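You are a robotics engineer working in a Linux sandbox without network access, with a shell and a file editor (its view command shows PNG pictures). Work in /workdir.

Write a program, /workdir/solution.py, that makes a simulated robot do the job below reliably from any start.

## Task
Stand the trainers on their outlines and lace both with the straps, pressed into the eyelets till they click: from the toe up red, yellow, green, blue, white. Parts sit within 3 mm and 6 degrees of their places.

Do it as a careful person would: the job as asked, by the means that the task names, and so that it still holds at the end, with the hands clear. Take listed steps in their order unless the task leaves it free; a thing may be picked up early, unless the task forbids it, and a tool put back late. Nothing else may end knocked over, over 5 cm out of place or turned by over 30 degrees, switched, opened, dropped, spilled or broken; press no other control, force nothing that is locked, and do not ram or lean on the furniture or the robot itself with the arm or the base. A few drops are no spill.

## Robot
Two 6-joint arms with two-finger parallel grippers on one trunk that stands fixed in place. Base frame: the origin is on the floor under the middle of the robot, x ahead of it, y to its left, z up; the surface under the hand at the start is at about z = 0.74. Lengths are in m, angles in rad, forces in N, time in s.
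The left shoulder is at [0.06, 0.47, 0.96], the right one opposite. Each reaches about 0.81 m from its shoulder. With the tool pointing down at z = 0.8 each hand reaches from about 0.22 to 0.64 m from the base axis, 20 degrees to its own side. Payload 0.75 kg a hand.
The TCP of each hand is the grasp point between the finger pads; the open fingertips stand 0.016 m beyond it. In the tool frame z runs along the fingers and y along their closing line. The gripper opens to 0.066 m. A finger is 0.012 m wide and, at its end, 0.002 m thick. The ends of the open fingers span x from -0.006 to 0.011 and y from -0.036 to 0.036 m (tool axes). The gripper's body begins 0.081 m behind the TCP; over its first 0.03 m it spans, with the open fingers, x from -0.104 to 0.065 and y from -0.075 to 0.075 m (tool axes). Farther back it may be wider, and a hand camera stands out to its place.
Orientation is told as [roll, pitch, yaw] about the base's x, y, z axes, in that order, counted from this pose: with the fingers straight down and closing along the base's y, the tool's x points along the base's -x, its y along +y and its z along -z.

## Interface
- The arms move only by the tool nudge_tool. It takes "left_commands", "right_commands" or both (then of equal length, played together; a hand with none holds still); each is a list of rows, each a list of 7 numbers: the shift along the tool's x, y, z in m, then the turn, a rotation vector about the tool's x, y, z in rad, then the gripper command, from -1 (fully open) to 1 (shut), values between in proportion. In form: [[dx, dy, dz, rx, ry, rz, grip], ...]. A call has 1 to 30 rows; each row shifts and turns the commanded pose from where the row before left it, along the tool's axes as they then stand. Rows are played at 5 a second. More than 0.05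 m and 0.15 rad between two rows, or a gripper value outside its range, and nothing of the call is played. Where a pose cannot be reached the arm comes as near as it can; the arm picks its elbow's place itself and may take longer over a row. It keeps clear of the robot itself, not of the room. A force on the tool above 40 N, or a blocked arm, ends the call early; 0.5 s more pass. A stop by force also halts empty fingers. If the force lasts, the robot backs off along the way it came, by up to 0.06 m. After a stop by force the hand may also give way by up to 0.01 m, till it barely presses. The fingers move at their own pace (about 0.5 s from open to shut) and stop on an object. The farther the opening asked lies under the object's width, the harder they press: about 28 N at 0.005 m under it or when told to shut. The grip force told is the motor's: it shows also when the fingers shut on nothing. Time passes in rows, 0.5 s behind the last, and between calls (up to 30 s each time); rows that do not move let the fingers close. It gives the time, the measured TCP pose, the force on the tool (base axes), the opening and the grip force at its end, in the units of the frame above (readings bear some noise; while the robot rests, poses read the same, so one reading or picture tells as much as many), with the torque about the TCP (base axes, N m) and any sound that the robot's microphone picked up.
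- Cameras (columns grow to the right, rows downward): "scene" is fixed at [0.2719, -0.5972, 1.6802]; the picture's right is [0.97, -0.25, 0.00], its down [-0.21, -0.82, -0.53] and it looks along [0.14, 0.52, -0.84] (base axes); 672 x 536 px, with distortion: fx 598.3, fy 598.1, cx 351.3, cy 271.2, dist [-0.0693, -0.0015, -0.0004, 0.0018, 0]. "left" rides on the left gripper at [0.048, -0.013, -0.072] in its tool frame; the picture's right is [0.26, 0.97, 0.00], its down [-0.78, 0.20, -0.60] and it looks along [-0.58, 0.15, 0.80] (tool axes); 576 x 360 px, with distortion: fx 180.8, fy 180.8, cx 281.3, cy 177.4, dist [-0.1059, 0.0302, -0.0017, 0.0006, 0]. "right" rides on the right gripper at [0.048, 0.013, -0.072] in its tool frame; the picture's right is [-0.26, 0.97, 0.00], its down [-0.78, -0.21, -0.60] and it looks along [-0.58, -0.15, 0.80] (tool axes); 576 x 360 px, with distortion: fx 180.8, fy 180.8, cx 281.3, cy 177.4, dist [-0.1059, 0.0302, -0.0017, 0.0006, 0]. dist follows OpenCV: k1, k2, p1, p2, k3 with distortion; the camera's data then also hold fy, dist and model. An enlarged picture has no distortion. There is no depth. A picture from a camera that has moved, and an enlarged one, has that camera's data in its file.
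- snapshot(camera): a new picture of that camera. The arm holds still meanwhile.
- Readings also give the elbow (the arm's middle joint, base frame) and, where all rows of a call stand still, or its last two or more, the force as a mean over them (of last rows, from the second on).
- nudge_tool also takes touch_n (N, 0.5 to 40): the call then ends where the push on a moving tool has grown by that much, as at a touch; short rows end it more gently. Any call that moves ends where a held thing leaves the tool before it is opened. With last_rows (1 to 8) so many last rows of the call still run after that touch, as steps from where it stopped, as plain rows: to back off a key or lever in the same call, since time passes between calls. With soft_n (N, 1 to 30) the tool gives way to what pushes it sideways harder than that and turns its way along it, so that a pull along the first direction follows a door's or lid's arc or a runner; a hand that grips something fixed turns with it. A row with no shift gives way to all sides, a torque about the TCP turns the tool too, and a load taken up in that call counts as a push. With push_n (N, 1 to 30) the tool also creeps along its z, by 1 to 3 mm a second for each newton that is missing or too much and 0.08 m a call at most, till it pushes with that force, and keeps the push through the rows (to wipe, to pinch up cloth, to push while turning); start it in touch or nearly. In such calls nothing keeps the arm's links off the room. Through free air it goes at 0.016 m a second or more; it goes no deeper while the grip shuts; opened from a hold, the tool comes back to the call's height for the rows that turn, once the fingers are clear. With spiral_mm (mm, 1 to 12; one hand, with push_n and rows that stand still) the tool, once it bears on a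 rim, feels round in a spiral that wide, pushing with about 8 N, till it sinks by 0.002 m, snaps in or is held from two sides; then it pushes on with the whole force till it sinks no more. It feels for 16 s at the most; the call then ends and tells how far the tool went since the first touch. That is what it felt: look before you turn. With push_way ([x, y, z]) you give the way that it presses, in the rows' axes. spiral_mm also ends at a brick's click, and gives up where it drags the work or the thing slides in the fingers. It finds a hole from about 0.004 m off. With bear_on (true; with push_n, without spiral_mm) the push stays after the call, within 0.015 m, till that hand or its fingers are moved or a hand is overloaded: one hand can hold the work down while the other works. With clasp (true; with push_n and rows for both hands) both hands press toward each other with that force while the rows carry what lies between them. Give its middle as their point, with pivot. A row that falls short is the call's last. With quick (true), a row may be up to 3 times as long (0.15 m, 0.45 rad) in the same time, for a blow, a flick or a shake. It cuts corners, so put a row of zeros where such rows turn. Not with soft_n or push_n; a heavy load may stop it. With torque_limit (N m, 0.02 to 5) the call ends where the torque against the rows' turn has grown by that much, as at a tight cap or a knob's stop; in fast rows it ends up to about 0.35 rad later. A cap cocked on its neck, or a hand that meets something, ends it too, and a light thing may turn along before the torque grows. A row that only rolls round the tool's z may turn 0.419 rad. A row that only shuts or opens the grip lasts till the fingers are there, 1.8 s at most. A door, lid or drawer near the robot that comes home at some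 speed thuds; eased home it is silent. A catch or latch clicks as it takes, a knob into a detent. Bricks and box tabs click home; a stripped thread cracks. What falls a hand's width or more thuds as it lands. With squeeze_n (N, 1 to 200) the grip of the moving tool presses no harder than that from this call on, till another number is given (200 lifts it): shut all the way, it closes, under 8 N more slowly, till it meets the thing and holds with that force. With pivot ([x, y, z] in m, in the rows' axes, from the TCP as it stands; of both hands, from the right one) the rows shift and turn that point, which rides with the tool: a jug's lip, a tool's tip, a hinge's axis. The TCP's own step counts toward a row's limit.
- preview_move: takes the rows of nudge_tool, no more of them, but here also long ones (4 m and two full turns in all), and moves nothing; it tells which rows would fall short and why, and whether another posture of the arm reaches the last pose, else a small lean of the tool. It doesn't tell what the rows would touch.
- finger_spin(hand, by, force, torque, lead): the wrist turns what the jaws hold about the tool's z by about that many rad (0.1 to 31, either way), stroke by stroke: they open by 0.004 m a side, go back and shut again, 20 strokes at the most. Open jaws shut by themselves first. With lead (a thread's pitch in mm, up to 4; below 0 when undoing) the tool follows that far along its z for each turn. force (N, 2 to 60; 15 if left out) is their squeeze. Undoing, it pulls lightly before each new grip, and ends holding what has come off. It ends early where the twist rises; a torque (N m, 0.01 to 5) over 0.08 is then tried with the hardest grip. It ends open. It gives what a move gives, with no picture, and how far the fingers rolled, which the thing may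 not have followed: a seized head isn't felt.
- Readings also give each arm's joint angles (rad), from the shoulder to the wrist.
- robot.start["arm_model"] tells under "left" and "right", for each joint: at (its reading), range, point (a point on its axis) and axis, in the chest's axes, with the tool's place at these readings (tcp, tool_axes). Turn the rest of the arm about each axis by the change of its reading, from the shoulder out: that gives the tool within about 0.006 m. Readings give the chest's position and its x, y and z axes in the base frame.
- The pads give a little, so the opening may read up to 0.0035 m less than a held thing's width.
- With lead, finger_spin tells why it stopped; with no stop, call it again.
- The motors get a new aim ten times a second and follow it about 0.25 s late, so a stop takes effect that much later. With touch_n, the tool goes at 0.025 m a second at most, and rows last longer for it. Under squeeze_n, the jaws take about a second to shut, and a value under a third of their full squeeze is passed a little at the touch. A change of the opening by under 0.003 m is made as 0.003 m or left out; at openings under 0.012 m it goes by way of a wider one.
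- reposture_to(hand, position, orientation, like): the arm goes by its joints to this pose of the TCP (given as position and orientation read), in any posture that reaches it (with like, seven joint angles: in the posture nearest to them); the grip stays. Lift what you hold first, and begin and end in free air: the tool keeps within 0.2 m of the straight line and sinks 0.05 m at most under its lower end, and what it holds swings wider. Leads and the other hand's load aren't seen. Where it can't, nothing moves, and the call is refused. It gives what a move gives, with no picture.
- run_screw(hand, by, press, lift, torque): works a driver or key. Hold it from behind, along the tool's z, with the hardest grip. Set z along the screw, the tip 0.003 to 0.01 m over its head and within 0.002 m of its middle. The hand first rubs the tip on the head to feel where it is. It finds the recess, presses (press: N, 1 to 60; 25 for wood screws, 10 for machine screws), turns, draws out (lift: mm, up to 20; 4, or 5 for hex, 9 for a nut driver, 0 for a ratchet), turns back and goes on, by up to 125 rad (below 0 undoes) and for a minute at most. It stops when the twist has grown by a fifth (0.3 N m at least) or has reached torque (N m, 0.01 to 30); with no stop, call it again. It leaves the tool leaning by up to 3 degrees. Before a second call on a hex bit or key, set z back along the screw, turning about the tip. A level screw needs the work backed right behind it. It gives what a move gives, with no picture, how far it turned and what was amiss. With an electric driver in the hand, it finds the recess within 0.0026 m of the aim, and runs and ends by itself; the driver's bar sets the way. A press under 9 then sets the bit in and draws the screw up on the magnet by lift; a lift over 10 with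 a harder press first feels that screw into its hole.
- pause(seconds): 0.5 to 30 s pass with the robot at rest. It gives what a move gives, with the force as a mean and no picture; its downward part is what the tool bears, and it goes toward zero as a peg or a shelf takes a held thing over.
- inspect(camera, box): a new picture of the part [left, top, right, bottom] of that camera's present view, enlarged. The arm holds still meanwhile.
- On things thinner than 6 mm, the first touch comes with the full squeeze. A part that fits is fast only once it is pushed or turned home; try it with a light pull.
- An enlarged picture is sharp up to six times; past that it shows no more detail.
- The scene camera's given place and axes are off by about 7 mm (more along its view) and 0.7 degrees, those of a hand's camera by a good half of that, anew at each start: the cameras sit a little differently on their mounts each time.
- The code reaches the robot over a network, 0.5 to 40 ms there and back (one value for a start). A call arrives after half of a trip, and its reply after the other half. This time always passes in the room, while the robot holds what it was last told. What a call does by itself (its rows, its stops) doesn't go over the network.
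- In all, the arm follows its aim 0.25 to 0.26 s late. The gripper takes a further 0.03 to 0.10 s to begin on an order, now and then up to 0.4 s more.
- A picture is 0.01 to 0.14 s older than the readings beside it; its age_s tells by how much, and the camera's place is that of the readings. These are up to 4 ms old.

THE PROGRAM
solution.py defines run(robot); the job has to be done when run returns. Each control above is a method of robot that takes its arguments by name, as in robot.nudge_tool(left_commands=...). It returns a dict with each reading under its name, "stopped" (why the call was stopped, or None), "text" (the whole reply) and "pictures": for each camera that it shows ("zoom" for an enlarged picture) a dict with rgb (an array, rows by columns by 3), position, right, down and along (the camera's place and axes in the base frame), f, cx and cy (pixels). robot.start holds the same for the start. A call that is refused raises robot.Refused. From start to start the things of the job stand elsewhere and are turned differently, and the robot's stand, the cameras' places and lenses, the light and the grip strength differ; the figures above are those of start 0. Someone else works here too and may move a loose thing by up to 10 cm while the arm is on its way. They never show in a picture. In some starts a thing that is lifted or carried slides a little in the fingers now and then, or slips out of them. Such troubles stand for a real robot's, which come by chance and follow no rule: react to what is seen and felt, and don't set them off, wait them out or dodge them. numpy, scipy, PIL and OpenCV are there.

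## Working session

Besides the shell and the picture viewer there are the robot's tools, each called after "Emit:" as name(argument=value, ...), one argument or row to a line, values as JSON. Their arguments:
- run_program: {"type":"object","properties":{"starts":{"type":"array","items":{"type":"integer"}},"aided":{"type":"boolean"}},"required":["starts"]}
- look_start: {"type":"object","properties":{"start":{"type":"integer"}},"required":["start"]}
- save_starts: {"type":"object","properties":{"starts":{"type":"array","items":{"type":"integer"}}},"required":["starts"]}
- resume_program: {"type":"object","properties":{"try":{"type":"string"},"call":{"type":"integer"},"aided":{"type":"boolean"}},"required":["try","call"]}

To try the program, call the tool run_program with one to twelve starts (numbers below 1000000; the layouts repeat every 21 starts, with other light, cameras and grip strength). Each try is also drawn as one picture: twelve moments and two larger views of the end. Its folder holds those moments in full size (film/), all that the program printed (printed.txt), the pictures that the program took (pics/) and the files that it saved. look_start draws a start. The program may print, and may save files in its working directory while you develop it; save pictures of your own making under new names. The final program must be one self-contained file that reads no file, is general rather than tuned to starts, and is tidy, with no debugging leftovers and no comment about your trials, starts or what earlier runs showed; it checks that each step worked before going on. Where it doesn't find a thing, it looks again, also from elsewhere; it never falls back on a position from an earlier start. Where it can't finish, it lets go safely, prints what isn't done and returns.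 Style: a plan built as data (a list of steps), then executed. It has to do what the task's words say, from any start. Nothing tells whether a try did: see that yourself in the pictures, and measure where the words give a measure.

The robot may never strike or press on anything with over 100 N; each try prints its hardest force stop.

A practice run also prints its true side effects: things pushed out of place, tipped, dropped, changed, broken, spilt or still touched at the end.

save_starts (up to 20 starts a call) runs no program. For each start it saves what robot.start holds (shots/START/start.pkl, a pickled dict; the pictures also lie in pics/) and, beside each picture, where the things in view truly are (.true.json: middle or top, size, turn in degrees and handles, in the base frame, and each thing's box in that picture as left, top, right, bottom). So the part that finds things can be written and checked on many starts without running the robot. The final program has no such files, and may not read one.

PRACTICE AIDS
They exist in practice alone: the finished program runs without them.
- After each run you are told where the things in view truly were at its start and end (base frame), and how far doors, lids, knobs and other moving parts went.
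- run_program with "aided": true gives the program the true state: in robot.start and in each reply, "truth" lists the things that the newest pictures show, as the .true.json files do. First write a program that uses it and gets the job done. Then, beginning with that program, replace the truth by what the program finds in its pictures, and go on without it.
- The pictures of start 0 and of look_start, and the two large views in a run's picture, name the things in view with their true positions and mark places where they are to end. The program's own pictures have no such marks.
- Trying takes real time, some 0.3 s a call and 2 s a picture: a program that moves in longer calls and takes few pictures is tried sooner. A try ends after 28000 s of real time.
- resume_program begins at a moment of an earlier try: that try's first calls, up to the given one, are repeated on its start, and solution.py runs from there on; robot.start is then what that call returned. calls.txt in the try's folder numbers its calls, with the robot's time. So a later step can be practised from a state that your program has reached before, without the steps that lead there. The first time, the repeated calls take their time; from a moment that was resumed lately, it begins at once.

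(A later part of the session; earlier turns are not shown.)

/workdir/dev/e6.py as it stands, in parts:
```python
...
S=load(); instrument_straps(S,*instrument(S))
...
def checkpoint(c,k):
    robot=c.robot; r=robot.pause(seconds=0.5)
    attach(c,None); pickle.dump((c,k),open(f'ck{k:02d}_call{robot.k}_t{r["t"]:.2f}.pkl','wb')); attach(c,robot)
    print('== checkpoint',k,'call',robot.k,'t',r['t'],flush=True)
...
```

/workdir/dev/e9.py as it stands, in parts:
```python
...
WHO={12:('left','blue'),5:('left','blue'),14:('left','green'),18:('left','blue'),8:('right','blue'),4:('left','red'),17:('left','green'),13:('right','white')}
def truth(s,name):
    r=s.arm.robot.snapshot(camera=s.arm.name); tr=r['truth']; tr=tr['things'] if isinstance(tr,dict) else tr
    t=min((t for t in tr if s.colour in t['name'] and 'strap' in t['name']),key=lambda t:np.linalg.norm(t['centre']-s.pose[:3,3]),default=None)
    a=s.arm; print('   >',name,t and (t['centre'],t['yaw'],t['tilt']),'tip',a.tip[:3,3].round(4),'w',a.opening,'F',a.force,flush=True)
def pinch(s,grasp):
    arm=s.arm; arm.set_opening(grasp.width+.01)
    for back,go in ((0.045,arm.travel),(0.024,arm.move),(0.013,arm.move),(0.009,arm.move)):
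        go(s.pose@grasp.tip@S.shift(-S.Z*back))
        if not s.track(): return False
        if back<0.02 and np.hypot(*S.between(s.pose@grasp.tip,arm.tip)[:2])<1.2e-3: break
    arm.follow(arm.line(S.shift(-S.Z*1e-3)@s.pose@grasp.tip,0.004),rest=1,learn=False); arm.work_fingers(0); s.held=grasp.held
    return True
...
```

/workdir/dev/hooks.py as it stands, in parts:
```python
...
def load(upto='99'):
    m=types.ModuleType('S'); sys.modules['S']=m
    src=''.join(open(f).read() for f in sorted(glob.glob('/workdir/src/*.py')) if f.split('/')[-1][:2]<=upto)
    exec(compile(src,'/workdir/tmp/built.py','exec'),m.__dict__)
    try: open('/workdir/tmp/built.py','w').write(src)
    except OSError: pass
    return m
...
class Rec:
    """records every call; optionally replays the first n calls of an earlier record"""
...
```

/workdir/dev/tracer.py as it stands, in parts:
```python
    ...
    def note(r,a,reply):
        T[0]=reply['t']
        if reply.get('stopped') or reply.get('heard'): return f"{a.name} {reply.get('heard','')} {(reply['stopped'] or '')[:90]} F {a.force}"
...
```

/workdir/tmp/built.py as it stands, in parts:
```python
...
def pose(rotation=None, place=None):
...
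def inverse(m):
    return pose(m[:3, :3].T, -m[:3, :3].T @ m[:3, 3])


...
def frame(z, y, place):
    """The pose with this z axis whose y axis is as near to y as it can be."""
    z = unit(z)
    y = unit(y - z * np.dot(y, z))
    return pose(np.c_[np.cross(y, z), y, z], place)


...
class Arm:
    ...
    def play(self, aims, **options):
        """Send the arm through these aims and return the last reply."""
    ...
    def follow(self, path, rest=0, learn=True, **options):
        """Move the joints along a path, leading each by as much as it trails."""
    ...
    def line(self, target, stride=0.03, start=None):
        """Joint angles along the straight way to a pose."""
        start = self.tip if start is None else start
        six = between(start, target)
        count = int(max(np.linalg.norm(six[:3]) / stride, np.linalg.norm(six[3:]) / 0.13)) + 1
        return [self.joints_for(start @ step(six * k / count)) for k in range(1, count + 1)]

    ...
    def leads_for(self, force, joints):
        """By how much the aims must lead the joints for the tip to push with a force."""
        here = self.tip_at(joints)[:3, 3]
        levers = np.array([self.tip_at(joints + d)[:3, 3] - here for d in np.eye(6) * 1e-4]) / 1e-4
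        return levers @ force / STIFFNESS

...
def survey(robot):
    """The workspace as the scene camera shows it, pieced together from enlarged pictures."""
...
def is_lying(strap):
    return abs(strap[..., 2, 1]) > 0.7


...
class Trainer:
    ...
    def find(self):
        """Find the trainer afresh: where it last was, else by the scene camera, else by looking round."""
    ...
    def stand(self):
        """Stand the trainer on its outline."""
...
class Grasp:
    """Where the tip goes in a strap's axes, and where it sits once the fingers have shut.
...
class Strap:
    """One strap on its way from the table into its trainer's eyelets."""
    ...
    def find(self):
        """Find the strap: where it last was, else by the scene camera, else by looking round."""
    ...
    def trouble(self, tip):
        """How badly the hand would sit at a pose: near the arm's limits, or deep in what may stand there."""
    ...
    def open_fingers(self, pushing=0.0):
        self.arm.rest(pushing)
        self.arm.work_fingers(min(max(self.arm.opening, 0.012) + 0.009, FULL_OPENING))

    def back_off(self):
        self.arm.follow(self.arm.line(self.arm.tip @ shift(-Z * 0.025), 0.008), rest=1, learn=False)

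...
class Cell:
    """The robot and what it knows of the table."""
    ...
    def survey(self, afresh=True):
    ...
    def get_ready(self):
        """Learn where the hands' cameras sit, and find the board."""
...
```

```bash
cd /workdir && cat src/80_strap.py src/90_main.py dev/e6.py dev/hooks.py dev/e9.py
```

```text
# ------------------------------------------------------------------ straps

class Strap:
    """One strap on its way from the table into its trainer's eyelets."""

    def __init__(self, trainer, colour):
        self.trainer, self.colour, self.arm, self.cell = trainer, colour, trainer.arm, trainer.cell
        self.name = f"{colour} strap of the {trainer.name}"
        self.solid, self.row = STRAPS[colour], COLOURS.index(colour)
        self.pose = self.held = None
        self.eyelets_seen = False

    @property
    def seat(self):
        """The strap's pose once it has clicked in."""
        return self.trainer.pose @ self.trainer.seats[self.colour]

    # Finding it

    def is_fair_game(self, strap):
        """Whether a place is on this arm's side and off the board."""
        x, y, _ = between(self.trainer.place, strap)[:3] * [1, self.arm.side, 1]
        return y > -0.18 and x < 0.24 and not (abs(x) < 0.17 and y < 0.06)

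    def scene_hints(self, afresh):
        """Where the scene camera suggests such a strap, the likeliest first."""
        scene, hints = self.cell.survey(afresh), []
        near = carry(self.trainer.place_in_scene, [-0.05, self.arm.side * 0.17, 0])
        for score, guesses in spot_straps(scene, self.colour, near, 0.45):
            strap = inverse(self.trainer.to_scene) @ guesses[0]
            if self.is_fair_game(strap) and len(hints) < 10:
                score += max(fit_resting(scene, self.colour, guess).support for guess in guesses[:3])
                score += 0.2 * self.cell.ground.surrounds(guesses[0][:3, 3])
                outward = self.arm.side * between(self.trainer.place, strap)[1]
                hints.append((score + 3 * min(outward, 0.04), strap[:3, 3]))
        return [place for _, place in sorted(hints, key=lambda hint: -hint[0])]

    def seek_near(self, place, radii):
        """Look down on a place; True if the strap is there."""
        away = place - self.arm.shoulder
        if not self.arm.view(place, 10 * DEG, np.arctan2(away[1], away[0]), 0.2, lead=10 * DEG):
            return False
        for radius in radii:
            picture = self.arm.look(place, radius)
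            for _, guesses in spot_straps(picture, self.colour, place, radius + 0.04)[:4]:
                if not self.is_fair_game(guesses[0]):
                    continue
                fit = max((fit_resting(picture, self.colour, guess) for guess in guesses),
                          key=lambda fit: fit.support)
                if fit.support > 0.4 and radius > 0.06:
                    picture = self.arm.look(carry(fit.pose, self.solid.points))
                    fit = fit_resting(picture, self.colour, fit.pose)
                if fit.support > 0.6 and fit.count > 60:
                    self.pose = fit.pose
                    return True
        return False

    def find(self):
        """Find the strap: where it last was, else by the scene camera, else by looking round."""
        if self.pose is not None and self.seek_near(np.r_[self.pose[:2, 3], TABLE], (0.05, 0.14)):
            return
        for afresh in (False, True) if self.pose is None else (True,):
            for place in self.scene_hints(afresh)[:3 if afresh else 1]:
                if self.seek_near(place, (0.05, 0.14)):
                    return
        for x, y in ((0.12, 0.18), (0.08, 0.35), (-0.07, 0.33), (-0.07, 0.17), (-0.24, 0.33),
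                     (-0.24, 0.15), (-0.25, -0.03)):
            if self.seek_near(carry(self.trainer.place, [x, self.arm.side * y, 0]), (0.13,)):
                return
        raise Failed(f"the {self.name} was not found")

    def track(self):
        """Measure the resting strap again from close by; False if it is no longer there."""
        picture = self.arm.look(carry(self.pose, self.solid.points), 0.012)
        block = carry(self.pose, BLOCK)
        moved = picture.project(block) + slide(picture, self.solid, self.colour, self.pose, 0.009)[0]
        guess = shift(picture.on_level([moved], block[2])[0] - block) @ self.pose
        fit = fit_resting(picture, self.colour, guess)
        if fit.support < 0.5:
            return False
        self.pose = fit.pose
        return True

    # Taking it

    def trouble(self, tip):
        """How badly the hand would sit at a pose: near the arm's limits, or deep in what may stand there."""
        if tip[2, 2] > -np.cos(57 * DEG):
            return np.inf
        strain = self.arm.strain(tip) + self.arm.strain(tip @ shift(-Z * 0.045))
        if strain == np.inf:
            return strain
        points = carry(self.trainer.to_scene @ tip, REACHING)
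        room = points[:, 2] - TABLE - self.cell.ground.height(points)
        return 0.15 * strain + 10 * np.maximum(0.008 - room, 0).sum()

    def lacing_strain(self, held):
        return sum(self.arm.strain(shift(Z * height) @ self.seat @ held) for height in (0, 0.03))

    def lacing_grasps(self):
        """The grasps that can set this strap into its eyelets, each with its cost."""
        costs = {grasp: grasp.cost + 0.3 * self.lacing_strain(grasp.held) for grasp in GRASPS if grasp.laces}
        return {grasp: cost for grasp, cost in costs.items() if cost < np.inf}

    def cheapest_free(self, options):
        """Of options (cost, tip, ...), the cheapest at which the arm keeps clear of the robot itself."""
        blocked = []
        for option in sorted((option for option in options if option[0] < np.inf), key=lambda option: option[0]):
            tip = option[1]
            if len(blocked) < 40 and not any(gap(tip, other) < 0.02 and angle(tip, other) < 0.25 for other in blocked):
                if self.arm.is_free(tip @ shift(-Z * 0.045), shift(-Z * 0.003) @ tip):
                    return option
                blocked.append(tip)
        raise Failed(f"the {self.name} is out of reach")

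    def choose_grasp(self, tried):
        """The best grasp; the strap's pose is turned end for end if that suits it."""
        costs = {grasp: grasp.cost for grasp in GRASPS if not grasp.laces} | self.lacing_grasps()
        _, _, self.pose, grasp = self.cheapest_free(
            (cost + 0.15 * tried.count(grasp) + self.trouble(strap @ grasp.tip), strap @ grasp.tip, strap, grasp)
            for strap in (self.pose, self.pose @ HALF_TURN) for grasp, cost in costs.items())
        return grasp

    def check_hold(self, doubt=spread([0.5, 1, 1], [4, 1.5, 1.5]), also=()):
        """See how the strap sits in the fingers; the picture, or None if it has gone."""
        arm = self.arm
        if arm.opening < 0.005:
            return None
        guess = arm.tip @ inverse(self.held)
        picture = arm.look(np.vstack([carry(guess, self.solid.points), *also]), 0.008)
        fit = Fit(picture, self.solid, self.colour, guess, doubt, 2 * MM)
        if fit.support < 0.6:
            again = Fit(picture, self.solid, self.colour, guess, 4 * doubt, 7 * MM)
            fit = max(fit, again, key=lambda fit: fit.support)
        self.pose = fit.pose if fit.support > 0.4 else guess
        self.held = inverse(self.pose) @ arm.tip
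        picture.hide(self.solid, self.pose)
        return picture

    def take(self, grasp):
        """Close in on the strap, pinch it and lift it; False if that did not work."""
        arm = self.arm
        arm.set_opening(grasp.width + 0.01)
        for back, go in ((0.045, arm.travel), (0.024, arm.move), (0.013, arm.move), (0.009, arm.move)):
            target = self.pose @ grasp.tip @ shift(-Z * back)
            if not arm.reaches(target):
                return False
            go(target)
            if not self.track():
                return False
            if back < 0.02 and np.hypot(*between(self.pose @ grasp.tip, arm.tip)[:2]) < 1.6 * MM:
                break
        target = shift(-Z * MM) @ self.pose @ grasp.tip @ shift(Z * 0.5 * MM)
        arm.follow(arm.line(target, 0.004), rest=1, learn=False)
        arm.work_fingers(0)
        if not -3 * MM < arm.opening - grasp.width < 1.5 * MM:
            return False
        self.held = grasp.held
        arm.follow(arm.line(shift(Z * 0.03) @ arm.tip, 0.008), rest=1, learn=False)
        return self.check_hold(spread([1, 2, 2], [8, 3, 3])) is not None

    def is_fit_to_lace(self):
        """Whether the strap is held squarely, by its block's ends, with the eyelets to come in view."""
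        slant = np.arctan2(-self.held[1, 2], -self.held[2, 2])
        return (38 * DEG < slant < 69 * DEG and abs(self.held[0, 1]) > np.cos(10 * DEG)
                and self.lacing_strain(self.held) < np.inf)

    def open_fingers(self, pushing=0.0):
        self.arm.rest(pushing)
        self.arm.work_fingers(min(max(self.arm.opening, 0.012) + 0.009, FULL_OPENING))

    def back_off(self):
        self.arm.follow(self.arm.line(self.arm.tip @ shift(-Z * 0.025), 0.008), rest=1, learn=False)

    def places_aside(self):
        """Ways to leave the held strap on bare table: on its side, or on its pins so that it keels over."""
        grasps = self.lacing_grasps()
        for x, y in lattice([-0.28, 0.03], [-0.02, 0.24], 0.036):
            place = carry(self.trainer.place, [x, self.arm.side * y, 0]) * [1, 1, 0]
            around = carry(self.trainer.to_scene, place + np.vstack([circle(12) * r for r in (0.015, 0.03, 0.045)]))
            clutter = 30 * self.cell.ground.height(around).mean()
            for yaw in np.arange(0, 360, 20) * DEG if clutter < 0.5 else ():
                lying = flat(*place, yaw) @ RESTS[0]
                cost = clutter + 0.1 * np.hypot(x + 0.1, y - 0.13) + min(
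                    cost + self.trouble(end @ grasp.tip)
                    for grasp, cost in grasps.items() for end in (lying, lying @ HALF_TURN))
                for roll, toll in ((90, 0), (55, 0.3), (30, 0.4)) if cost < np.inf else ():
                    strap = flat(*place, yaw) @ pose(rot(X * roll * DEG))
                    strap[2, 3] = TABLE - carry(strap, self.solid.points)[:, 2].min()
                    for end in (strap, strap @ HALF_TURN):
                        yield cost + toll + self.trouble(end @ self.held), end @ self.held, end

    def put_aside(self):
        """Leave the held strap where it can be taken for lacing; whether its pose is still known."""
        arm = self.arm
        _, _, strap = self.cheapest_free(self.places_aside())
        arm.travel(shift(Z * 0.02) @ strap @ self.held)
        if self.check_hold() is None:
            return False
        arm.follow(arm.line(shift(-Z * MM) @ strap @ self.held, 0.005), rest=1, learn=False)
        self.pose = arm.tip @ inverse(self.held)
        self.pose[2, 3] = strap[2, 3]
        self.open_fingers()
        self.back_off()
        return abs(strap[2, 1]) > 0.95

    # Lacing it

    def measure(self):
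        """See the held strap and the eyelets together; its shift and turn from its seat, or None."""
        trainer = self.trainer
        picture = self.check_hold(also=carry(trainer.pose, trainer.eyelets.pairs[self.row:self.row + 3]))
        if picture is None:
            return None
        fit = trainer.fit(picture, trainer.pose, spread(4, 0.7))
        if fit.support > 0.55 and fit.count > 20:
            trainer.pose = fit.pose
            self.eyelets_seen = True
        return between(self.seat, self.pose)

    def lead_to(self, before, above, go=None, **options):
        """Move the held strap to a place before and above its seat, in millimetres, and measure."""
        (go or self.arm.move)(self.seat @ shift(MM * np.array([0, before, above])) @ self.held, **options)
        return self.measure()

    def has_clicked(self):
        return self.arm.sounds[-1:] == ["snap"]

    def press(self):
        """Push the threaded strap straight down, harder and harder, till it clicks."""
        arm = self.arm
        aim, leads = arm.aim, arm.leads_for(-Z, arm.joints)
        for force in range(4, 33, 4):
            if self.has_clicked() or arm.play([aim + force * leads] * 2)["stopped"]:
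                break

    def line_up(self):
        """Bring the pins to just over the eyelets; False if the strap has gone or sits badly."""
        for before, above in ((4, 17), (0, 12), (0, 11), (0, 10.5), (0, 10)):
            off = self.lead_to(before, above, stride=0.004)
            if off is None or not self.is_fit_to_lace():
                return False
            if np.hypot(*off[:2]) < 1.3 * MM and abs(off[5]) < 1.5 * DEG:
                break
        return True

    def thread(self):
        """Lower the pins into the eyelets, press, and let go if the strap has clicked in."""
        arm = self.arm
        arm.sounds.clear()
        self.eyelets_seen = False
        if self.lead_to(12, 26, arm.travel) is None:
            return False
        for _ in range(4):
            if not (self.line_up() and self.eyelets_seen):
                return False
            off = self.lead_to(0, -1.5, stride=0.003, learn=False)
            if off is None:
                return False
            threaded = np.hypot(*off[:2]) < 2.6 * MM and off[2] < 4 * MM and abs(off[3]) < 8 * DEG
            for _ in range(3 if threaded or self.has_clicked() else 0):
                self.press()
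                if not self.has_clicked():
                    break
                self.open_fingers(pushing=4)
                if self.has_clicked():
                    self.back_off()
                    return True
                arm.work_fingers(0)
            arm.rest()
            arm.move(shift(Z * 0.016) @ arm.tip, stride=0.005, learn=False)
        return False

    def is_seated(self):
        """Look whether the strap sits in its eyelets."""
        picture = self.arm.look(carry(self.seat, self.solid.points), 0.015)
        fit = Fit(picture, SEATED[self.colour], self.colour, self.seat, spread(4, 6), 3 * MM)
        off = between(self.seat, fit.pose)
        return fit.support > 0.25 and np.linalg.norm(off[:3]) < 6 * MM and np.linalg.norm(off[3:]) < 14 * DEG

    def lace(self):
        """Take the strap, set it into its eyelets and press it home."""
        arm, tried, known = self.arm, [], False
        for _ in range(10):
            if not known:
                self.find()
            grasp = self.choose_grasp(tried)
            tried.append(grasp)
            known = False
            if not self.take(grasp):
                self.open_fingers()
                self.back_off()
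            elif grasp.laces and self.is_fit_to_lace() and self.thread():
                if not (self.has_clicked() and self.is_seated()):
                    raise Failed(f"the {self.name} has not stayed in")
                self.trainer.laced.append(self.colour)
                return
            elif arm.opening > 0.005:
                known = self.put_aside()
        raise Failed(f"the {self.name} is not laced")


# ----------------------------------------------------------------- the job

class Cell:
    """The robot and what it knows of the table."""

    def __init__(self, robot):
        self.robot = robot
        self.arms = {name: Arm(robot, name) for name in ("left", "right")}
        self.trainers = {"left": Trainer(self, self.arms["right"]),
                         "right": Trainer(self, self.arms["left"])}
        self.scene = self.board = self.ground = None

    def park(self, arms=None):
        moves = [(arm, arm.way_to(arm.parked)) for arm in arms or self.arms.values()
                 if gap(arm.tip, arm.parked) > 0.05]
        if moves:
            together(*moves)

    def survey(self, afresh=True):
        if afresh or self.scene is None:
            self.park()
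            self.scene = survey(self.robot)
            if self.board is None:
                self.board = spot_board(self.scene)
            self.ground = Ground(self.scene, self.board)
        return self.scene

    def get_ready(self):
        """Learn where the hands' cameras sit, and find the board."""
        for arm in self.arms.values():
            arm.set_opening(FULL_OPENING)
        for y in (0.3, 0.15, 0.36, 0.22):
            unknown = [arm for arm in self.arms.values() if not arm.calibrated]
            if unknown:
                together(*[(arm, arm.way_to(frame(-Z, Y, [0.25, arm.side * y, 0.95]))) for arm in unknown])
            for arm in unknown:
                arm.calibrated = find_fingers(arm)
        self.survey()


import sys,os,copy,ctypes; sys.path.insert(0,'/workdir/dev'); ctypes.CDLL('libc.so.6').mallopt(-3,1<<20)
from hooks import *; from tracer import *
S=load(); instrument_straps(S,*instrument(S))
S.Picture.__getstate__=lambda p:dict(p.__dict__,layers={})
def attach(c,robot):
    c.robot=robot
    for a in c.arms.values(): a.robot=robot
def checkpoint(c,k):
    robot=c.robot; r=robot.pause(seconds=0.5)
    attach(c,None); pickle.dump((c,k),open(f'ck{k:02d}_call{robot.k}_t{r["t"]:.2f}.pkl','wb')); attach(c,robot)
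    print('== checkpoint',k,'call',robot.k,'t',r['t'],flush=True)
def steps(c):
    out=[c.get_ready]
    for t in c.trainers.values(): out.append(lambda t=t:(t.stand(),c.park()))
    out.append(c.survey)
    for colour in S.COLOURS:
        for t in c.trainers.values():
            def lace(t=t,colour=colour):
                c.park([a for a in c.arms.values() if a is not t.arm]); S.Strap(t,colour).lace()
            out.append(lace)
    return out
def run(robot,upto=99):
    resumed=robot.start['t']>0
    if resumed:
        fs=sorted(glob.glob('/workdir/runs/*/ck*_t*.pkl'),key=lambda f:(round(abs(float(f.split('_t')[-1][:-4])-robot.start['t']),2),f))
        print('resuming from',fs[0],robot.start['t']); c,k=pickle.load(open(fs[0],'rb')); attach(c,Rec(robot)); c.robot.k=int(fs[0].split('call')[1].split('_')[0])
    else: c,k=S.Cell(Rec(robot)),0
    for i,f in enumerate(steps(c)[:upto]):
        if i<k: continue
        try: f()
        except S.Failed as e:
            print('STEP FAILED',i,e)
            if i<3: break
            for a in c.arms.values():
                if a.opening<.02: a.rest(); a.work_fingers(.03)
        checkpoint(c,i+1)
    c.survey(); import resource; u=resource.getrusage(0); print('RSS MB',u.ru_maxrss//1024,'cpu',u.ru_utime); print('\n'*2500)
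"""development hooks: save pictures with overlays, log moves"""
import sys,glob,types,pickle,time,cv2,numpy as np
np.set_printoptions(precision=4,suppress=True,linewidth=200)
def load(upto='99'):
    m=types.ModuleType('S'); sys.modules['S']=m
    src=''.join(open(f).read() for f in sorted(glob.glob('/workdir/src/*.py')) if f.split('/')[-1][:2]<=upto)
    exec(compile(src,'/workdir/tmp/built.py','exec'),m.__dict__)
    try: open('/workdir/tmp/built.py','w').write(src)
    except OSError: pass
    return m
N=[0]
def overlay(S,pic,items,name,save=True):
    im=pic.rgb[...,::-1].copy()
    for shape,where in items:
        P,n=shape.outline(pic,where)
        uv=pic.project(S.carry(where,P))
        for u in uv[pic.shows(uv)]: cv2.circle(im,tuple((u*8).astype(int)),5,(255,0,255),-1,cv2.LINE_AA,3)
    N[0]+=1
    if save: cv2.imwrite(f'o{N[0]:03d}_{name}.jpg',im,[1,90])
    return im
def six(S,a,b):
    d=S.between(a,b); return f'{(d[:3]*1e3).round(1)} {np.degrees(d[3:]).round(1)}'
def truthT(S,t,flip=1):
    R=S.rot(S.Z*np.radians(t['yaw']))@(S.rot(S.X*flip*np.pi/2) if t['tilt']>45 else np.eye(3))
    return S.pose(R,np.array(t['centre'])-R@[0,0,.0032])
class Rec:
    """records every call; optionally replays the first n calls of an earlier record"""
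    def __init__(s,robot,replay=None,n=0):
        s.robot=robot; s.out=open('rec.pkl','wb'); s.k=0; s.n=n; s.Refused=getattr(robot,'Refused',Exception)
        s.old=read_rec(replay) if replay else None
        s.start=unpack(s.old[0][2]) if replay else robot.start
        s.put('start',{},s.start)
    def put(s,name,kw,r):
        if 'pictures' in r: r=dict(r,pictures={c:dict(p,rgb=cv2.imencode('.png',p['rgb'],[cv2.IMWRITE_PNG_COMPRESSION,1])[1]) for c,p in r['pictures'].items()})
        pickle.dump((name,kw,r),s.out); s.out.flush()
    def __getattr__(s,name):
        def call(**kw):
            s.k+=1
            if s.k<=s.n:
                assert s.old[s.k][0]==name,(s.k,name,s.old[s.k][0]); pickle.dump(s.old[s.k],s.out); return unpack(s.old[s.k][2])
            r=getattr(s.robot,name)(**kw); s.put(name,kw,r); return r
        return call
def unpack(r):
    return dict(r,pictures={c:dict(p,rgb=cv2.imdecode(p['rgb'],1)) for c,p in r['pictures'].items()}) if 'pictures' in r else r
def read_rec(path):
    out=[]; f=open(path if path.endswith('.pkl') else f'/workdir/runs/{path}/rec.pkl','rb')
    while True:
        try: out.append(pickle.load(f))
        except (EOFError,pickle.UnpicklingError): return out
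def plot(series,size=(260,200),title=''):
    """series: list of (x,y,bgr)"""
    im=np.full((size[1],size[0],3),255,np.uint8); xs=np.concatenate([s[0] for s in series]); ys=np.concatenate([s[1] for s in series])
    fx=lambda x:(10+(np.array(x)-xs.min())/(np.ptp(xs)+1e-9)*(size[0]-20)).astype(int); fy=lambda y:(size[1]-15-(np.array(y)-ys.min())/(np.ptp(ys)+1e-9)*(size[1]-35)).astype(int)
    cv2.line(im,(int(fx(0)),0),(int(fx(0)),999),(200,)*3); cv2.line(im,(0,int(fy(0))),(999,int(fy(0))),(200,)*3)
    for x,y,c in series:
        for u,v in zip(fx(x),fy(y)): cv2.circle(im,(int(u),int(v)),2,c,-1)
    cv2.putText(im,f'{title} y {ys.min():.1f}..{ys.max():.1f}',(2,11),0,.38,(0,0,0)); cv2.putText(im,f'x {xs.min():.1f}..{xs.max():.1f}',(2,size[1]-3),0,.38,(0,0,0)); cv2.rectangle(im,(0,0),(size[0]-1,size[1]-1),(0,0,0))
    return im
sys.path.insert(0,'/workdir/tmp')
from mont import mont

def guarded(f):
    def g(*a,**k):
        import traceback
        try: f(*a,**k)
        except Exception: print(traceback.format_exc())
        print('\n'*2500)
    return g
"""stuck straps"""
import os,re
from e6 import *
WHO={12:('left','blue'),5:('left','blue'),14:('left','green'),18:('left','blue'),8:('right','blue'),4:('left','red'),17:('left','green'),13:('right','white')}
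def truth(s,name):
    r=s.arm.robot.snapshot(camera=s.arm.name); tr=r['truth']; tr=tr['things'] if isinstance(tr,dict) else tr
    t=min((t for t in tr if s.colour in t['name'] and 'strap' in t['name']),key=lambda t:np.linalg.norm(t['centre']-s.pose[:3,3]),default=None)
    a=s.arm; print('   >',name,t and (t['centre'],t['yaw'],t['tilt']),'tip',a.tip[:3,3].round(4),'w',a.opening,'F',a.force,flush=True)
def pinch(s,grasp):
    arm=s.arm; arm.set_opening(grasp.width+.01)
    for back,go in ((0.045,arm.travel),(0.024,arm.move),(0.013,arm.move),(0.009,arm.move)):
        go(s.pose@grasp.tip@S.shift(-S.Z*back))
        if not s.track(): return False
        if back<0.02 and np.hypot(*S.between(s.pose@grasp.tip,arm.tip)[:2])<1.2e-3: break
    arm.follow(arm.line(S.shift(-S.Z*1e-3)@s.pose@grasp.tip,0.004),rest=1,learn=False); arm.work_fingers(0); s.held=grasp.held
    return True
def top(s,x,z,width):
    gs=[(p,S.Grasp(S.frame(-S.Z,f*S.Y,[x*e,0,z]),width)) for p,e in ((s.pose,1),) for f in (1,-1)]
    return min(gs,key=lambda g:s.trouble(g[0]@g[1].tip))[1]
def hook(s,t,depth):
    t*=S.DEG; out=[]
    for side in (1,-1):
        for f in (1,-1):
            z=np.array([0,-side*np.sin(t),-np.cos(t)])
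            g=S.Grasp(S.frame(z,f*np.cross(S.X,z),S.BLOCK+depth*z),.0041*np.cos(t)+.006*np.sin(t)+.0048-.004); g.side=side
            out.append((s.trouble(s.pose@g.tip),g))
    out.sort(key=lambda o:o[0]); print('   > hooks',[(round(a,2),g.side) for a,g in out]); return out[0][1]
def attempt(s,tilt,elev,depth):
    arm=s.arm
    for _ in range(3):
        s.find()
        if S.is_lying(s.pose): return True
        g=hook(s,tilt,depth)
        if pinch(s,g): break
    way=s.pose[:3,:3]@[0,-g.side*np.cos(elev*S.DEG),np.sin(elev*S.DEG)]
    truth(s,f'pinched tilt{tilt} elev{elev} way{way.round(1)}'); aim=arm.aim; p0=arm.tip[:3,3]; leads=arm.leads_for(way,arm.joints)
    for f in (10,20,26,32,38,44,50):
        r=arm.play(list(np.linspace(arm.aim,aim+f*leads,3)[1:])+[aim+f*leads]*3); truth(s,f'pull{f}')
        if r['stopped'] or np.linalg.norm(arm.tip[:3,3]-p0)>.02 or arm.opening<.002: break
    free=arm.tip[2,3]-p0[2]>.015 and arm.opening>.004
    if free: return True
    s.open_fingers(); s.back_off()
def variant(s,v):
    for a in [[(40,65,.005),(0,15,.006)],[(0,15,.006),(40,65,.005)],[(30,45,.006)]*2,[(45,80,.005)]*2][v]:
        if attempt(s,*a): break
    truth(s,'end')
@guarded
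def run(robot,v=None):
    start=int(re.search(r'start(\d+)',os.getcwd()).group(1))
    c=S.Cell(Rec(robot)); side,colour=WHO[start%21]; t=c.trainers[side]
    c.get_ready(); t.stand(); c.survey(); checkpoint(c,99)
    variant(S.Strap(t,colour),(start//21)%4 if v is None else v); print('\n'*2500)
```

```bash
cd /workdir && cat > tmp/stand.py <<'E'
import json,glob,numpy as np
SP=dict(red=48.55,yellow=53.1,green=54.8,blue=56.5,white=59.5)
for n in range(21):
    try: th=json.load(open(f'shots/{n}/pics/000_scene.true.json'))['things']
    except OSError: continue
    for t in th:
        if 'strap' in t['name'] and t['centre'][2]>0.75:
            c=[k for k in SP if k in t['name']][0]; a=np.radians(t['yaw']); p=np.array(t['centre'])*1e3
            o=np.array([525,-363 if p[1]<0 else 303])+([0,50] if n==7 else 0)
            d=SP[c]/2*np.array([np.cos(a),np.sin(a)])
            print(n,t['name'],t['centre'],'yaw',t['yaw'],'tilt',t.get('tilt'),'pins',(p[:2]+d-o).round(1),(p[:2]-d-o).round(1))
th=json.load(open(f'shots/5/pics/000_scene.true.json'))['things']
for t in th: print(t)
E
python3 tmp/stand.py; cat tmp/x.sh
```

```text
0 red lace strap [0.525, -0.363, 0.757] yaw -90.0 tilt 0 pins [  0.  -24.3] [ 0.  24.3]
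0 yellow lace strap [0.605, -0.363, 0.757] yaw -90.0 tilt 0 pins [ 80.  -26.6] [80.  26.6]
0 blue lace strap [0.485, 0.303, 0.757] yaw -90.0 tilt 0 pins [-40.  -28.2] [-40.   28.2]
1 green lace strap [0.445, -0.363, 0.757] yaw -90.0 tilt 0 pins [-80.  -27.4] [-80.   27.4]
2 red lace strap [0.525, -0.363, 0.757] yaw -90.0 tilt 0 pins [  0.  -24.3] [ 0.  24.3]
3 red lace strap [0.525, -0.363, 0.757] yaw -90.0 tilt 0 pins [  0.  -24.3] [ 0.  24.3]
3 yellow lace strap [0.605, -0.363, 0.757] yaw -90.0 tilt 0 pins [ 80.  -26.6] [80.  26.6]
3 green lace strap [0.445, -0.363, 0.757] yaw -90.0 tilt 0 pins [-80.  -27.4] [-80.   27.4]
3 green lace strap [0.605, 0.303, 0.757] yaw -90.0 tilt 0 pins [ 80.  -27.4] [80.  27.4]
4 red lace strap [0.427, -0.386, 0.757] yaw -22.0 tilt 0 pins [-75.5 -32.1] [-120.5  -13.9]
4 green lace strap [0.605, 0.303, 0.757] yaw -90.0 tilt 0 pins [ 80.  -27.4] [80.  27.4]
5 yellow lace strap [0.605, -0.363, 0.757] yaw -90.0 tilt 0 pins [ 80.  -26.6] [80.  26.6]
5 blue lace strap [0.512, -0.359, 0.758] yaw -96.0 tilt 0 pins [-16.  -24.1] [-10.   32.1]
5 white lace strap [0.485, -0.363, 0.757] yaw -90.0 tilt 0 pins [-40.  -29.8] [-40.   29.8]
5 white lace strap [0.525, 0.303, 0.757] yaw -90.0 tilt 0 pins [  0.  -29.8] [ 0.  29.8]
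6 blue lace strap [0.485, 0.303, 0.757] yaw -90.0 tilt 0 pins [-40.  -28.2] [-40.   28.2]
6 white lace strap [0.525, 0.303, 0.757] yaw -90.0 tilt 0 pins [  0.  -29.8] [ 0.  29.8]
7 white lace strap [0.485, -0.313, 0.757] yaw -90.0 tilt 0 pins [-40.  -29.8] [-40.   29.8]
7 white lace strap [0.525, 0.353, 0.757] yaw -90.0 tilt 0 pins [  0.  -29.8] [ 0.  29.8]
8 yellow lace strap [0.605, -0.363, 0.757] yaw -90.0 tilt 0 pins [ 80.  -26.6] [80.  26.6]
8 green lace strap [0.445, -0.363, 0.757] yaw -90.0 tilt 0 pins [-80.  -27.4] [-80.   27.4]
8 blue lace strap [0.469, 0.275, 0.757] yaw -172.0 tilt 0 pins [-84.  -31.9] [-28.  -24.1]
9 yellow lace strap [0.605, -0.363, 0.757] yaw -90.0 tilt 0 pins [ 80.  -26.6] [80.  26.6]
9 blue lace strap [0.565, -0.363, 0.757] yaw -90.0 tilt 0 pins [ 40.  -28.2] [40.  28.2]
10 blue lace strap [0.565, -0.363, 0.757] yaw -90.0 tilt 0 pins [ 40.  -28.2] [40.  28.2]
10 white lace strap [0.485, -0.363, 0.757] yaw -90.0 tilt 0 pins [-40.  -29.8] [-40.   29.8]
10 white lace strap [0.525, 0.303, 0.757] yaw -90.0 tilt 0 pins [  0.  -29.8] [ 0.  29.8]
11 green lace strap [0.445, -0.363, 0.757] yaw -90.0 tilt 0 pins [-80.  -27.4] [-80.   27.4]
11 white lace strap [0.525, 0.303, 0.757] yaw -90.0 tilt 0 pins [  0.  -29.8] [ 0.  29.8]
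12 blue lace strap [0.573, -0.32, 0.757] yaw -23.0 tilt 0 pins [74. 32.] [22. 54.]
12 red lace strap [0.565, 0.303, 0.757] yaw -90.0 tilt 0 pins [ 40.  -24.3] [40.  24.3]
12 blue lace strap [0.485, 0.303, 0.757] yaw -90.0 tilt 0 pins [-40.  -28.2] [-40.   28.2]
13 green lace strap [0.445, -0.363, 0.757] yaw -90.0 tilt 0 pins [-80.  -27.4] [-80.   27.4]
13 white lace strap [0.5, 0.349, 0.755] yaw -30.0 tilt 11 pins [ 0.8 31.1] [-50.8  60.9]
14 red lace strap [0.525, -0.363, 0.757] yaw -90.0 tilt 0 pins [  0.  -24.3] [ 0.  24.3]
14 yellow lace strap [0.605, -0.363, 0.757] yaw -90.0 tilt 0 pins [ 80.  -26.6] [80.  26.6]
14 green lace strap [0.487, -0.361, 0.758] yaw 119.0 tilt 0 pins [-51.3  26. ] [-24.7 -22. ]
14 white lace strap [0.525, 0.303, 0.757] yaw -90.0 tilt 0 pins [  0.  -29.8] [ 0.  29.8]
15 blue lace strap [0.565, -0.363, 0.757] yaw -90.0 tilt 0 pins [ 40.  -28.2] [40.  28.2]
15 white lace strap [0.485, -0.363, 0.757] yaw -90.0 tilt 0 pins [-40.  -29.8] [-40.   29.8]
16 green lace strap [0.445, -0.363, 0.757] yaw -90.0 tilt 0 pins [-80.  -27.4] [-80.   27.4]
17 green lace strap [0.443, -0.339, 0.757] yaw 18.0 tilt 1 pins [-55.9  32.5] [-108.1   15.5]
17 blue lace strap [0.565, -0.363, 0.757] yaw -90.0 tilt 0 pins [ 40.  -28.2] [40.  28.2]
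17 green lace strap [0.605, 0.303, 0.757] yaw -90.0 tilt 0 pins [ 80.  -27.4] [80.  27.4]
18 blue lace strap [0.445, -0.361, 0.758] yaw -108.0 tilt 0 pins [-88.7 -24.9] [-71.3  28.9]
18 yellow lace strap [0.47, 0.304, 0.758] yaw 76.0 tilt 0 pins [-48.6  26.8] [-61.4 -24.8]
19 green lace strap [0.605, 0.303, 0.757] yaw -90.0 tilt 0 pins [ 80.  -27.4] [80.  27.4]
{'name': 'washed left trainer', 'centre': [0.592, -0.227, 0.801], 'size': [0.112, 0.305, 0.122], 'yaw': 90.0, 'tilt': 0, 'foot_top_z': [0.74, 0.862], 'box': [361, 294, 473, 384]}
{'name': 'washed right trainer', 'centre': [0.588, 0.183, 0.801], 'size': [0.112, 0.305, 0.122], 'yaw': 90.0, 'tilt': 0, 'foot_top_z': [0.74, 0.862], 'box': [278, 200, 374, 282]}
{'name': 'red lace strap', 'centre': [0.68, -0.34, 0.744], 'size': [0.056, 0.009, 0.024], 'yaw': -115.0, 'tilt': 90, 'foot_top_z': [0.74, 0.749], 'box': [471, 357, 484, 376]}
{'name': 'yellow lace strap', 'centre': [0.605, -0.363, 0.757], 'size': [0.061, 0.009, 0.024], 'yaw': -90.0, 'tilt': 0, 'foot_top_z': [0.745, 0.769], 'box': [449, 375, 467, 394]}
{'name': 'green lace strap', 'centre': [0.385, -0.236, 0.744], 'size': [0.063, 0.009, 0.024], 'yaw': -45.0, 'tilt': 90, 'foot_top_z': [0.74, 0.749], 'box': [336, 388, 363, 399]}
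{'name': 'blue lace strap', 'centre': [0.512, -0.359, 0.758], 'size': [0.064, 0.009, 0.024], 'yaw': -96.0, 'tilt': 0, 'foot_top_z': [0.746, 0.77], 'box': [417, 391, 434, 414]}
{'name': 'white lace strap', 'centre': [0.485, -0.363, 0.757], 'size': [0.067, 0.009, 0.024], 'yaw': -90.0, 'tilt': 0, 'foot_top_z': [0.745, 0.769], 'box': [408, 398, 427, 421]}
{'name': 'yellow lace strap', 'centre': [0.388, 0.356, 0.744], 'size': [0.061, 0.009, 0.024], 'yaw': -154.0, 'tilt': 90, 'foot_top_z': [0.74, 0.749], 'box': [228, 244, 235, 256]}
{'name': 'green lace strap', 'centre': [0.623, 0.379, 0.744], 'size': [0.063, 0.009, 0.024], 'yaw': -180.0, 'tilt': 90, 'foot_top_z': [0.74, 0.749], 'box': [292, 208, 311, 218]}
{'name': 'blue lace strap', 'centre': [0.352, 0.25, 0.744], 'size': [0.064, 0.009, 0.024], 'yaw': 124.0, 'tilt': 90, 'foot_top_z': [0.74, 0.749], 'box': [228, 271, 250, 282]}
{'name': 'white lace strap', 'centre': [0.525, 0.303, 0.757], 'size': [0.067, 0.009, 0.024], 'yaw': -90.0, 'tilt': 0, 'foot_top_z': [0.745, 0.769], 'box': [279, 230, 292, 244]}
{'name': 'tongue of the washed left trainer', 'centre': [0.593, -0.229, 0.828], 'handles': [[0.639, -0.229, 0.858]], 'moves': 'turns', 'axis': [-0.01, -1.0, 0.0], 'pivot': [0.543, -0.228, 0.804], 'now': -0.0, 'shut_open': [0.0, 50.0], 'box': [404, 315, 441, 347]}
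{'name': 'cartridge cap', 'centre': [0.6, -0.457, 0.753], 'size': [0.042, 0.042, 0.027], 'yaw': -90.0, 'tilt': 0, 'foot_top_z': [0.74, 0.767], 'box': [473, 403, 494, 426]}
{'name': 'pleated air filter', 'centre': [0.435, -0.53, 0.75], 'size': [0.056, 0.042, 0.02], 'yaw': -90.0, 'tilt': 0, 'foot_top_z': [0.74, 0.76], 'box': [430, 462, 463, 496]}
{'name': 'filter grille', 'centre': [0.518, -0.53, 0.747], 'size': [0.065, 0.051, 0.015], 'yaw': -90.0, 'tilt': 0, 'foot_top_z': [0.74, 0.755], 'box': [457, 440, 495, 477]}
{'name': 'shoe nozzle', 'centre': [0.613, -0.534, 0.774], 'size': [0.05, 0.041, 0.069], 'yaw': -110.0, 'tilt': 0, 'foot_top_z': [0.74, 0.809], 'box': [500, 417, 525, 451]}
for d in runs/$1_start*; do echo "## $d"; grep -E '^   >|note|Error' $d/printed.txt | sed 's/  */ /g; s/\[ /[/g; s/ \]/]/g;s/the force on the tool passed its limit at/ /; s/; the commanded.*//; s/(the read.*//' | cut -c1-150; done
```

```bash
cd /workdir && cat dev/tracer.py && cat > dev/e10.py <<'E'
"""stuck straps: lever them over with a deep fork grasp"""
from e9 import *
WHO[18]=('left','blue')
def fork(s,toward):
    best=[]
    for f in (1,-1):
        for lean in (0,-15,15,-28,28):
            g=S.Grasp(S.frame(-S.Z*np.cos(lean*S.DEG)+S.X*np.sin(lean*S.DEG),f*S.Y,S.BLOCK-S.Z*(.0035-.005*abs(np.sin(lean*S.DEG)))),.0089)
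            best.append((s.trouble(s.pose@g.tip)+.002*abs(lean),lean,g))
    best.sort(key=lambda o:o[0]); print('   > fork',[(round(a,2),l) for a,l,g in best[:3]]); return best[0][2]
def lever(s,toward,roll,elev,creep):
    arm=s.arm
    for _ in range(3):
        s.find()
        if S.is_lying(s.pose): return True
        g=fork(s,toward)
        if pinch(s,g): break
    side=np.sign(s.pose[:3,1]@toward)
    way=s.pose[:3,:3]@[0,side*np.cos(elev*S.DEG),np.sin(elev*S.DEG)]
    truth(s,f'pinched way{way.round(1)}'); p0=arm.tip[:3,3]
    rolled=s.pose@S.pose(S.rot(-S.X*side*roll*S.DEG))@S.inverse(s.pose)@arm.tip
    rolled[:3,3]=p0
    arm.follow(arm.line(rolled,.004),rest=1,learn=False); truth(s,'rolled')
    aim=arm.aim; leads=arm.leads_for(way,arm.joints)
    free=lambda:np.linalg.norm(arm.tip[:3,3]-p0)>.02 or arm.opening<.004
    if creep:
        r=arm.play(list(np.linspace(aim,aim+20*leads,5)[1:])); truth(s,'push20')
        if not r['stopped'] and not free():
            arm.note(arm.robot.pause(seconds=20)); truth(s,'push20 +20s')
    for f in (30,40,50,60):
        if free(): break
        r=arm.play([aim+f*leads]*3+[aim]); truth(s,f'push{f} {r["stopped"] and r["text"][:0]}')
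        if r['stopped']: print('   >',r['stopped'][:120])
    s.open_fingers(); s.back_off(); truth(s,'end')
@guarded
def run(robot):
    start=int(re.search(r'start(\d+)',os.getcwd()).group(1)); v=(start//21)%2
    c=S.Cell(Rec(robot)); side,colour=WHO[start%21]
    if start%21==18 and v: side,colour='right','yellow'
    t=c.trainers[side]
    c.get_ready(); t.stand(); c.survey(); checkpoint(c,99)
    lever(S.Strap(t,colour),np.array([1,.3,0])*(1 if v else -1),15,15,True)
E
cat > solution.py <<'E'
import sys; sys.path.insert(0,'/workdir/dev'); import e10
def run(robot): e10.run(robot)
E
python3 -c "import sys; sys.path.insert(0,'dev'); import e10"
```

```text
"""wrap the program's functions to log and draw what they do"""
from hooks import *
def instrument(S,save=True):
    T=[0.0]
    def wrap(owner,name,after):
        f=getattr(owner,name)
        def g(*a,**k):
            try: r=f(*a,**k)
            except S.Failed as e: print(f'{T[0]:.0f}s',name,'FAILED',e); raise
            try: m=after(r,*a,**k)
            except Exception as e: m='(tracer: %r)'%e
            if m: print(f'{T[0]:.0f}s',name,m,flush=True)
            return r
        setattr(owner,name,g)
    def note(r,a,reply):
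        T[0]=reply['t']
        if reply.get('stopped') or reply.get('heard'): return f"{a.name} {reply.get('heard','')} {(reply['stopped'] or '')[:90]} F {a.force}"
    wrap(S.Arm,'note',note)
    LOG=[]
    def fol(r,a,path,*x,**k):
        LOG.append((a.name,np.array(path),a.aim.copy(),a.joints.copy(),a.lag.copy(),x,k,a.opening)); 
        if save and len(LOG)%10==0: pickle.dump(LOG,open('moves.pkl','wb'))
    wrap(S.Arm,'follow',fol)
    def ov(p,items,name):
        if save: overlay(S,p,items,f'{T[0]:03.0f}s_{name}')
    wrap(S,'find_fingers',lambda r,a:f'{a.name} {r} {(a.mount[:3,3]*1e3).round(1)}')
    def sv(r,robot):
        if save: N[0]+=1; cv2.imwrite(f'o{N[0]:03d}_scene.jpg',r.rgb[...,::-1]); pickle.dump(dict(rgb=r.rgb,f=r.f,cx=r.centre[0],cy=r.centre[1],pose=r.pose,hidden=r.hidden),open(f'scene{N[0]:03d}.pkl','wb'))
    wrap(S,'survey',sv)
    wrap(S,'spot_board',lambda r,p:'None' if r is None else f'{r[:2,3]} {np.degrees(S.yaw_of(r)):.1f}')
    wrap(S,'fit_eyelets',lambda r,p,e,*a,**k:ov(p,[(e,r.pose)],f'eye{r.support*100:.0f}_{r.count}'))
    def lo(r,a,O,Tt):
        if not Tt: ov(O[-1].picture,[(S.Outline(a.side>0),O[-1].pose)],'outline')
        else: return f'{np.degrees(a.offsets).round(1)} {r[:3,3]} {np.degrees(S.yaw_of(r)):.1f} n={len(O)}'
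    wrap(S,'learn_offsets',lo)
    wrap(S.Trainer,'find',lambda r,t:six(S,t.place,t.pose))
    wrap(S.Trainer,'take',lambda r,t:f'{r} w{t.arm.opening} {t.arm.reply[t.arm.name+"_finger_force"]}N '+six(S,t.pose@t.grasp,t.arm.tip))
    wrap(S.Trainer,'carry_to',lambda r,t,w,*a,**k:f'{r} z{(w[2,3]-t.place[2,3])*1e3:.0f} '+six(S,w,t.pose)+' grip '+six(S,t.pose@t.grasp,t.arm.tip))
    return wrap,ov

def gname(S,g):
    z=g.held[:3,2]; y=g.held[:3,1]
    kind='ends' if abs(y[0])>.9 else 'hgt' if abs(y[2])>.9 else 'wid'
    return f"{'L' if g.laces else 'S'}-{kind} slant{np.degrees(np.arctan2(-z[1],-z[2])):.0f} lean{np.degrees(np.arcsin(z[0])):.0f} flip{np.sign(y.sum()):.0f} askew{np.degrees(S.angle(g.held,g.tip)):.0f}"
def where(S,p): return f'{p[:3,3].round(3)} yaw{np.degrees(S.yaw_of(p)):.0f} up{p[:3,2].round(2)}'
def instrument_straps(S,wrap,ov):
    last={'g':S.GRASPS[0]}
    init=S.Fit.__init__
    def finit(f,picture,shape,stuff,*a,**k):
        init(f,picture,shape,stuff,*a,**k)
        if stuff in S.COLOURS:
            if last.get('fit') is None or last['fit'].picture is not picture or f.support>=last['fit'].support: last['fit']=f
    S.Fit.__init__=finit
    def show(s,name):
        f=last.pop('fit',None)
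        if f is None: return 'nofit'
        h=f.picture.hidden; f.picture.hidden=0*h
        ov(f.picture,[(s.solid,f.pose)],f'{s.colour}_{name}{f.support*100:.0f}'); f.picture.hidden=h
        return f'sup {f.support:.2f}/{f.count}'
    wrap(S.Strap,'scene_hints',lambda r,s,a:(last.pop('fit',0),f'{s.name} {[list(p[:2].round(3)) for p in r[:4]]}'.replace('np.float64',''))[1])
    wrap(S.Strap,'seek_near',lambda r,s,p,rad:f'{r} {show(s,"seek")} '+(where(S,s.pose) if r else ''))
    wrap(S.Strap,'choose_grasp',lambda r,s,t:(last.__setitem__('g',r),f'{gname(S,r)} trouble {s.trouble(s.pose@r.tip):.2f}')[1])
    wrap(S.Strap,'track',lambda r,s:f'{r} {show(s,"track")} '+six(S,s.pose@last["g"].tip,s.arm.tip))
    def hold(r,s,*a,**k):
        last['h']=f'{r is not None} w{s.arm.opening*1e3:.1f} {show(s,"hold")} '+six(S,S.inverse(last["g"].held),S.inverse(s.held))
        if 'also' not in k: return last['h']
    wrap(S.Strap,'check_hold',hold)
    wrap(S.Arm,'is_free',lambda r,a,t,*x:None if r else f'False {where(S,t)}')
    wrap(S.Strap,'take',lambda r,s,g:f'{r} w{s.arm.opening*1e3:.1f}')
    wrap(S.Strap,'put_aside',lambda r,s:f'{r} {where(S,s.pose)}')
    wrap(S.Strap,'measure',lambda r,s:'None' if r is None else f'{(r[:3]*1e3).round(1)} {np.degrees(r[3:]).round(1)} shoe '+six(S,s.trainer.place,s.trainer.pose)+' hold '+last['h'])
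    for n in ('thread','press'): wrap(S.Strap,n,lambda r,s:f'{r} '+six(S,s.seat,s.arm.tip@S.inverse(s.held))+f' F{s.arm.force}')
    def seated(r,s):
        f=last.get('fit'); return f'{r} '+six(S,s.seat,f.pose)+' '+show(s,'seated')
    wrap(S.Strap,'is_seated',seated)
```

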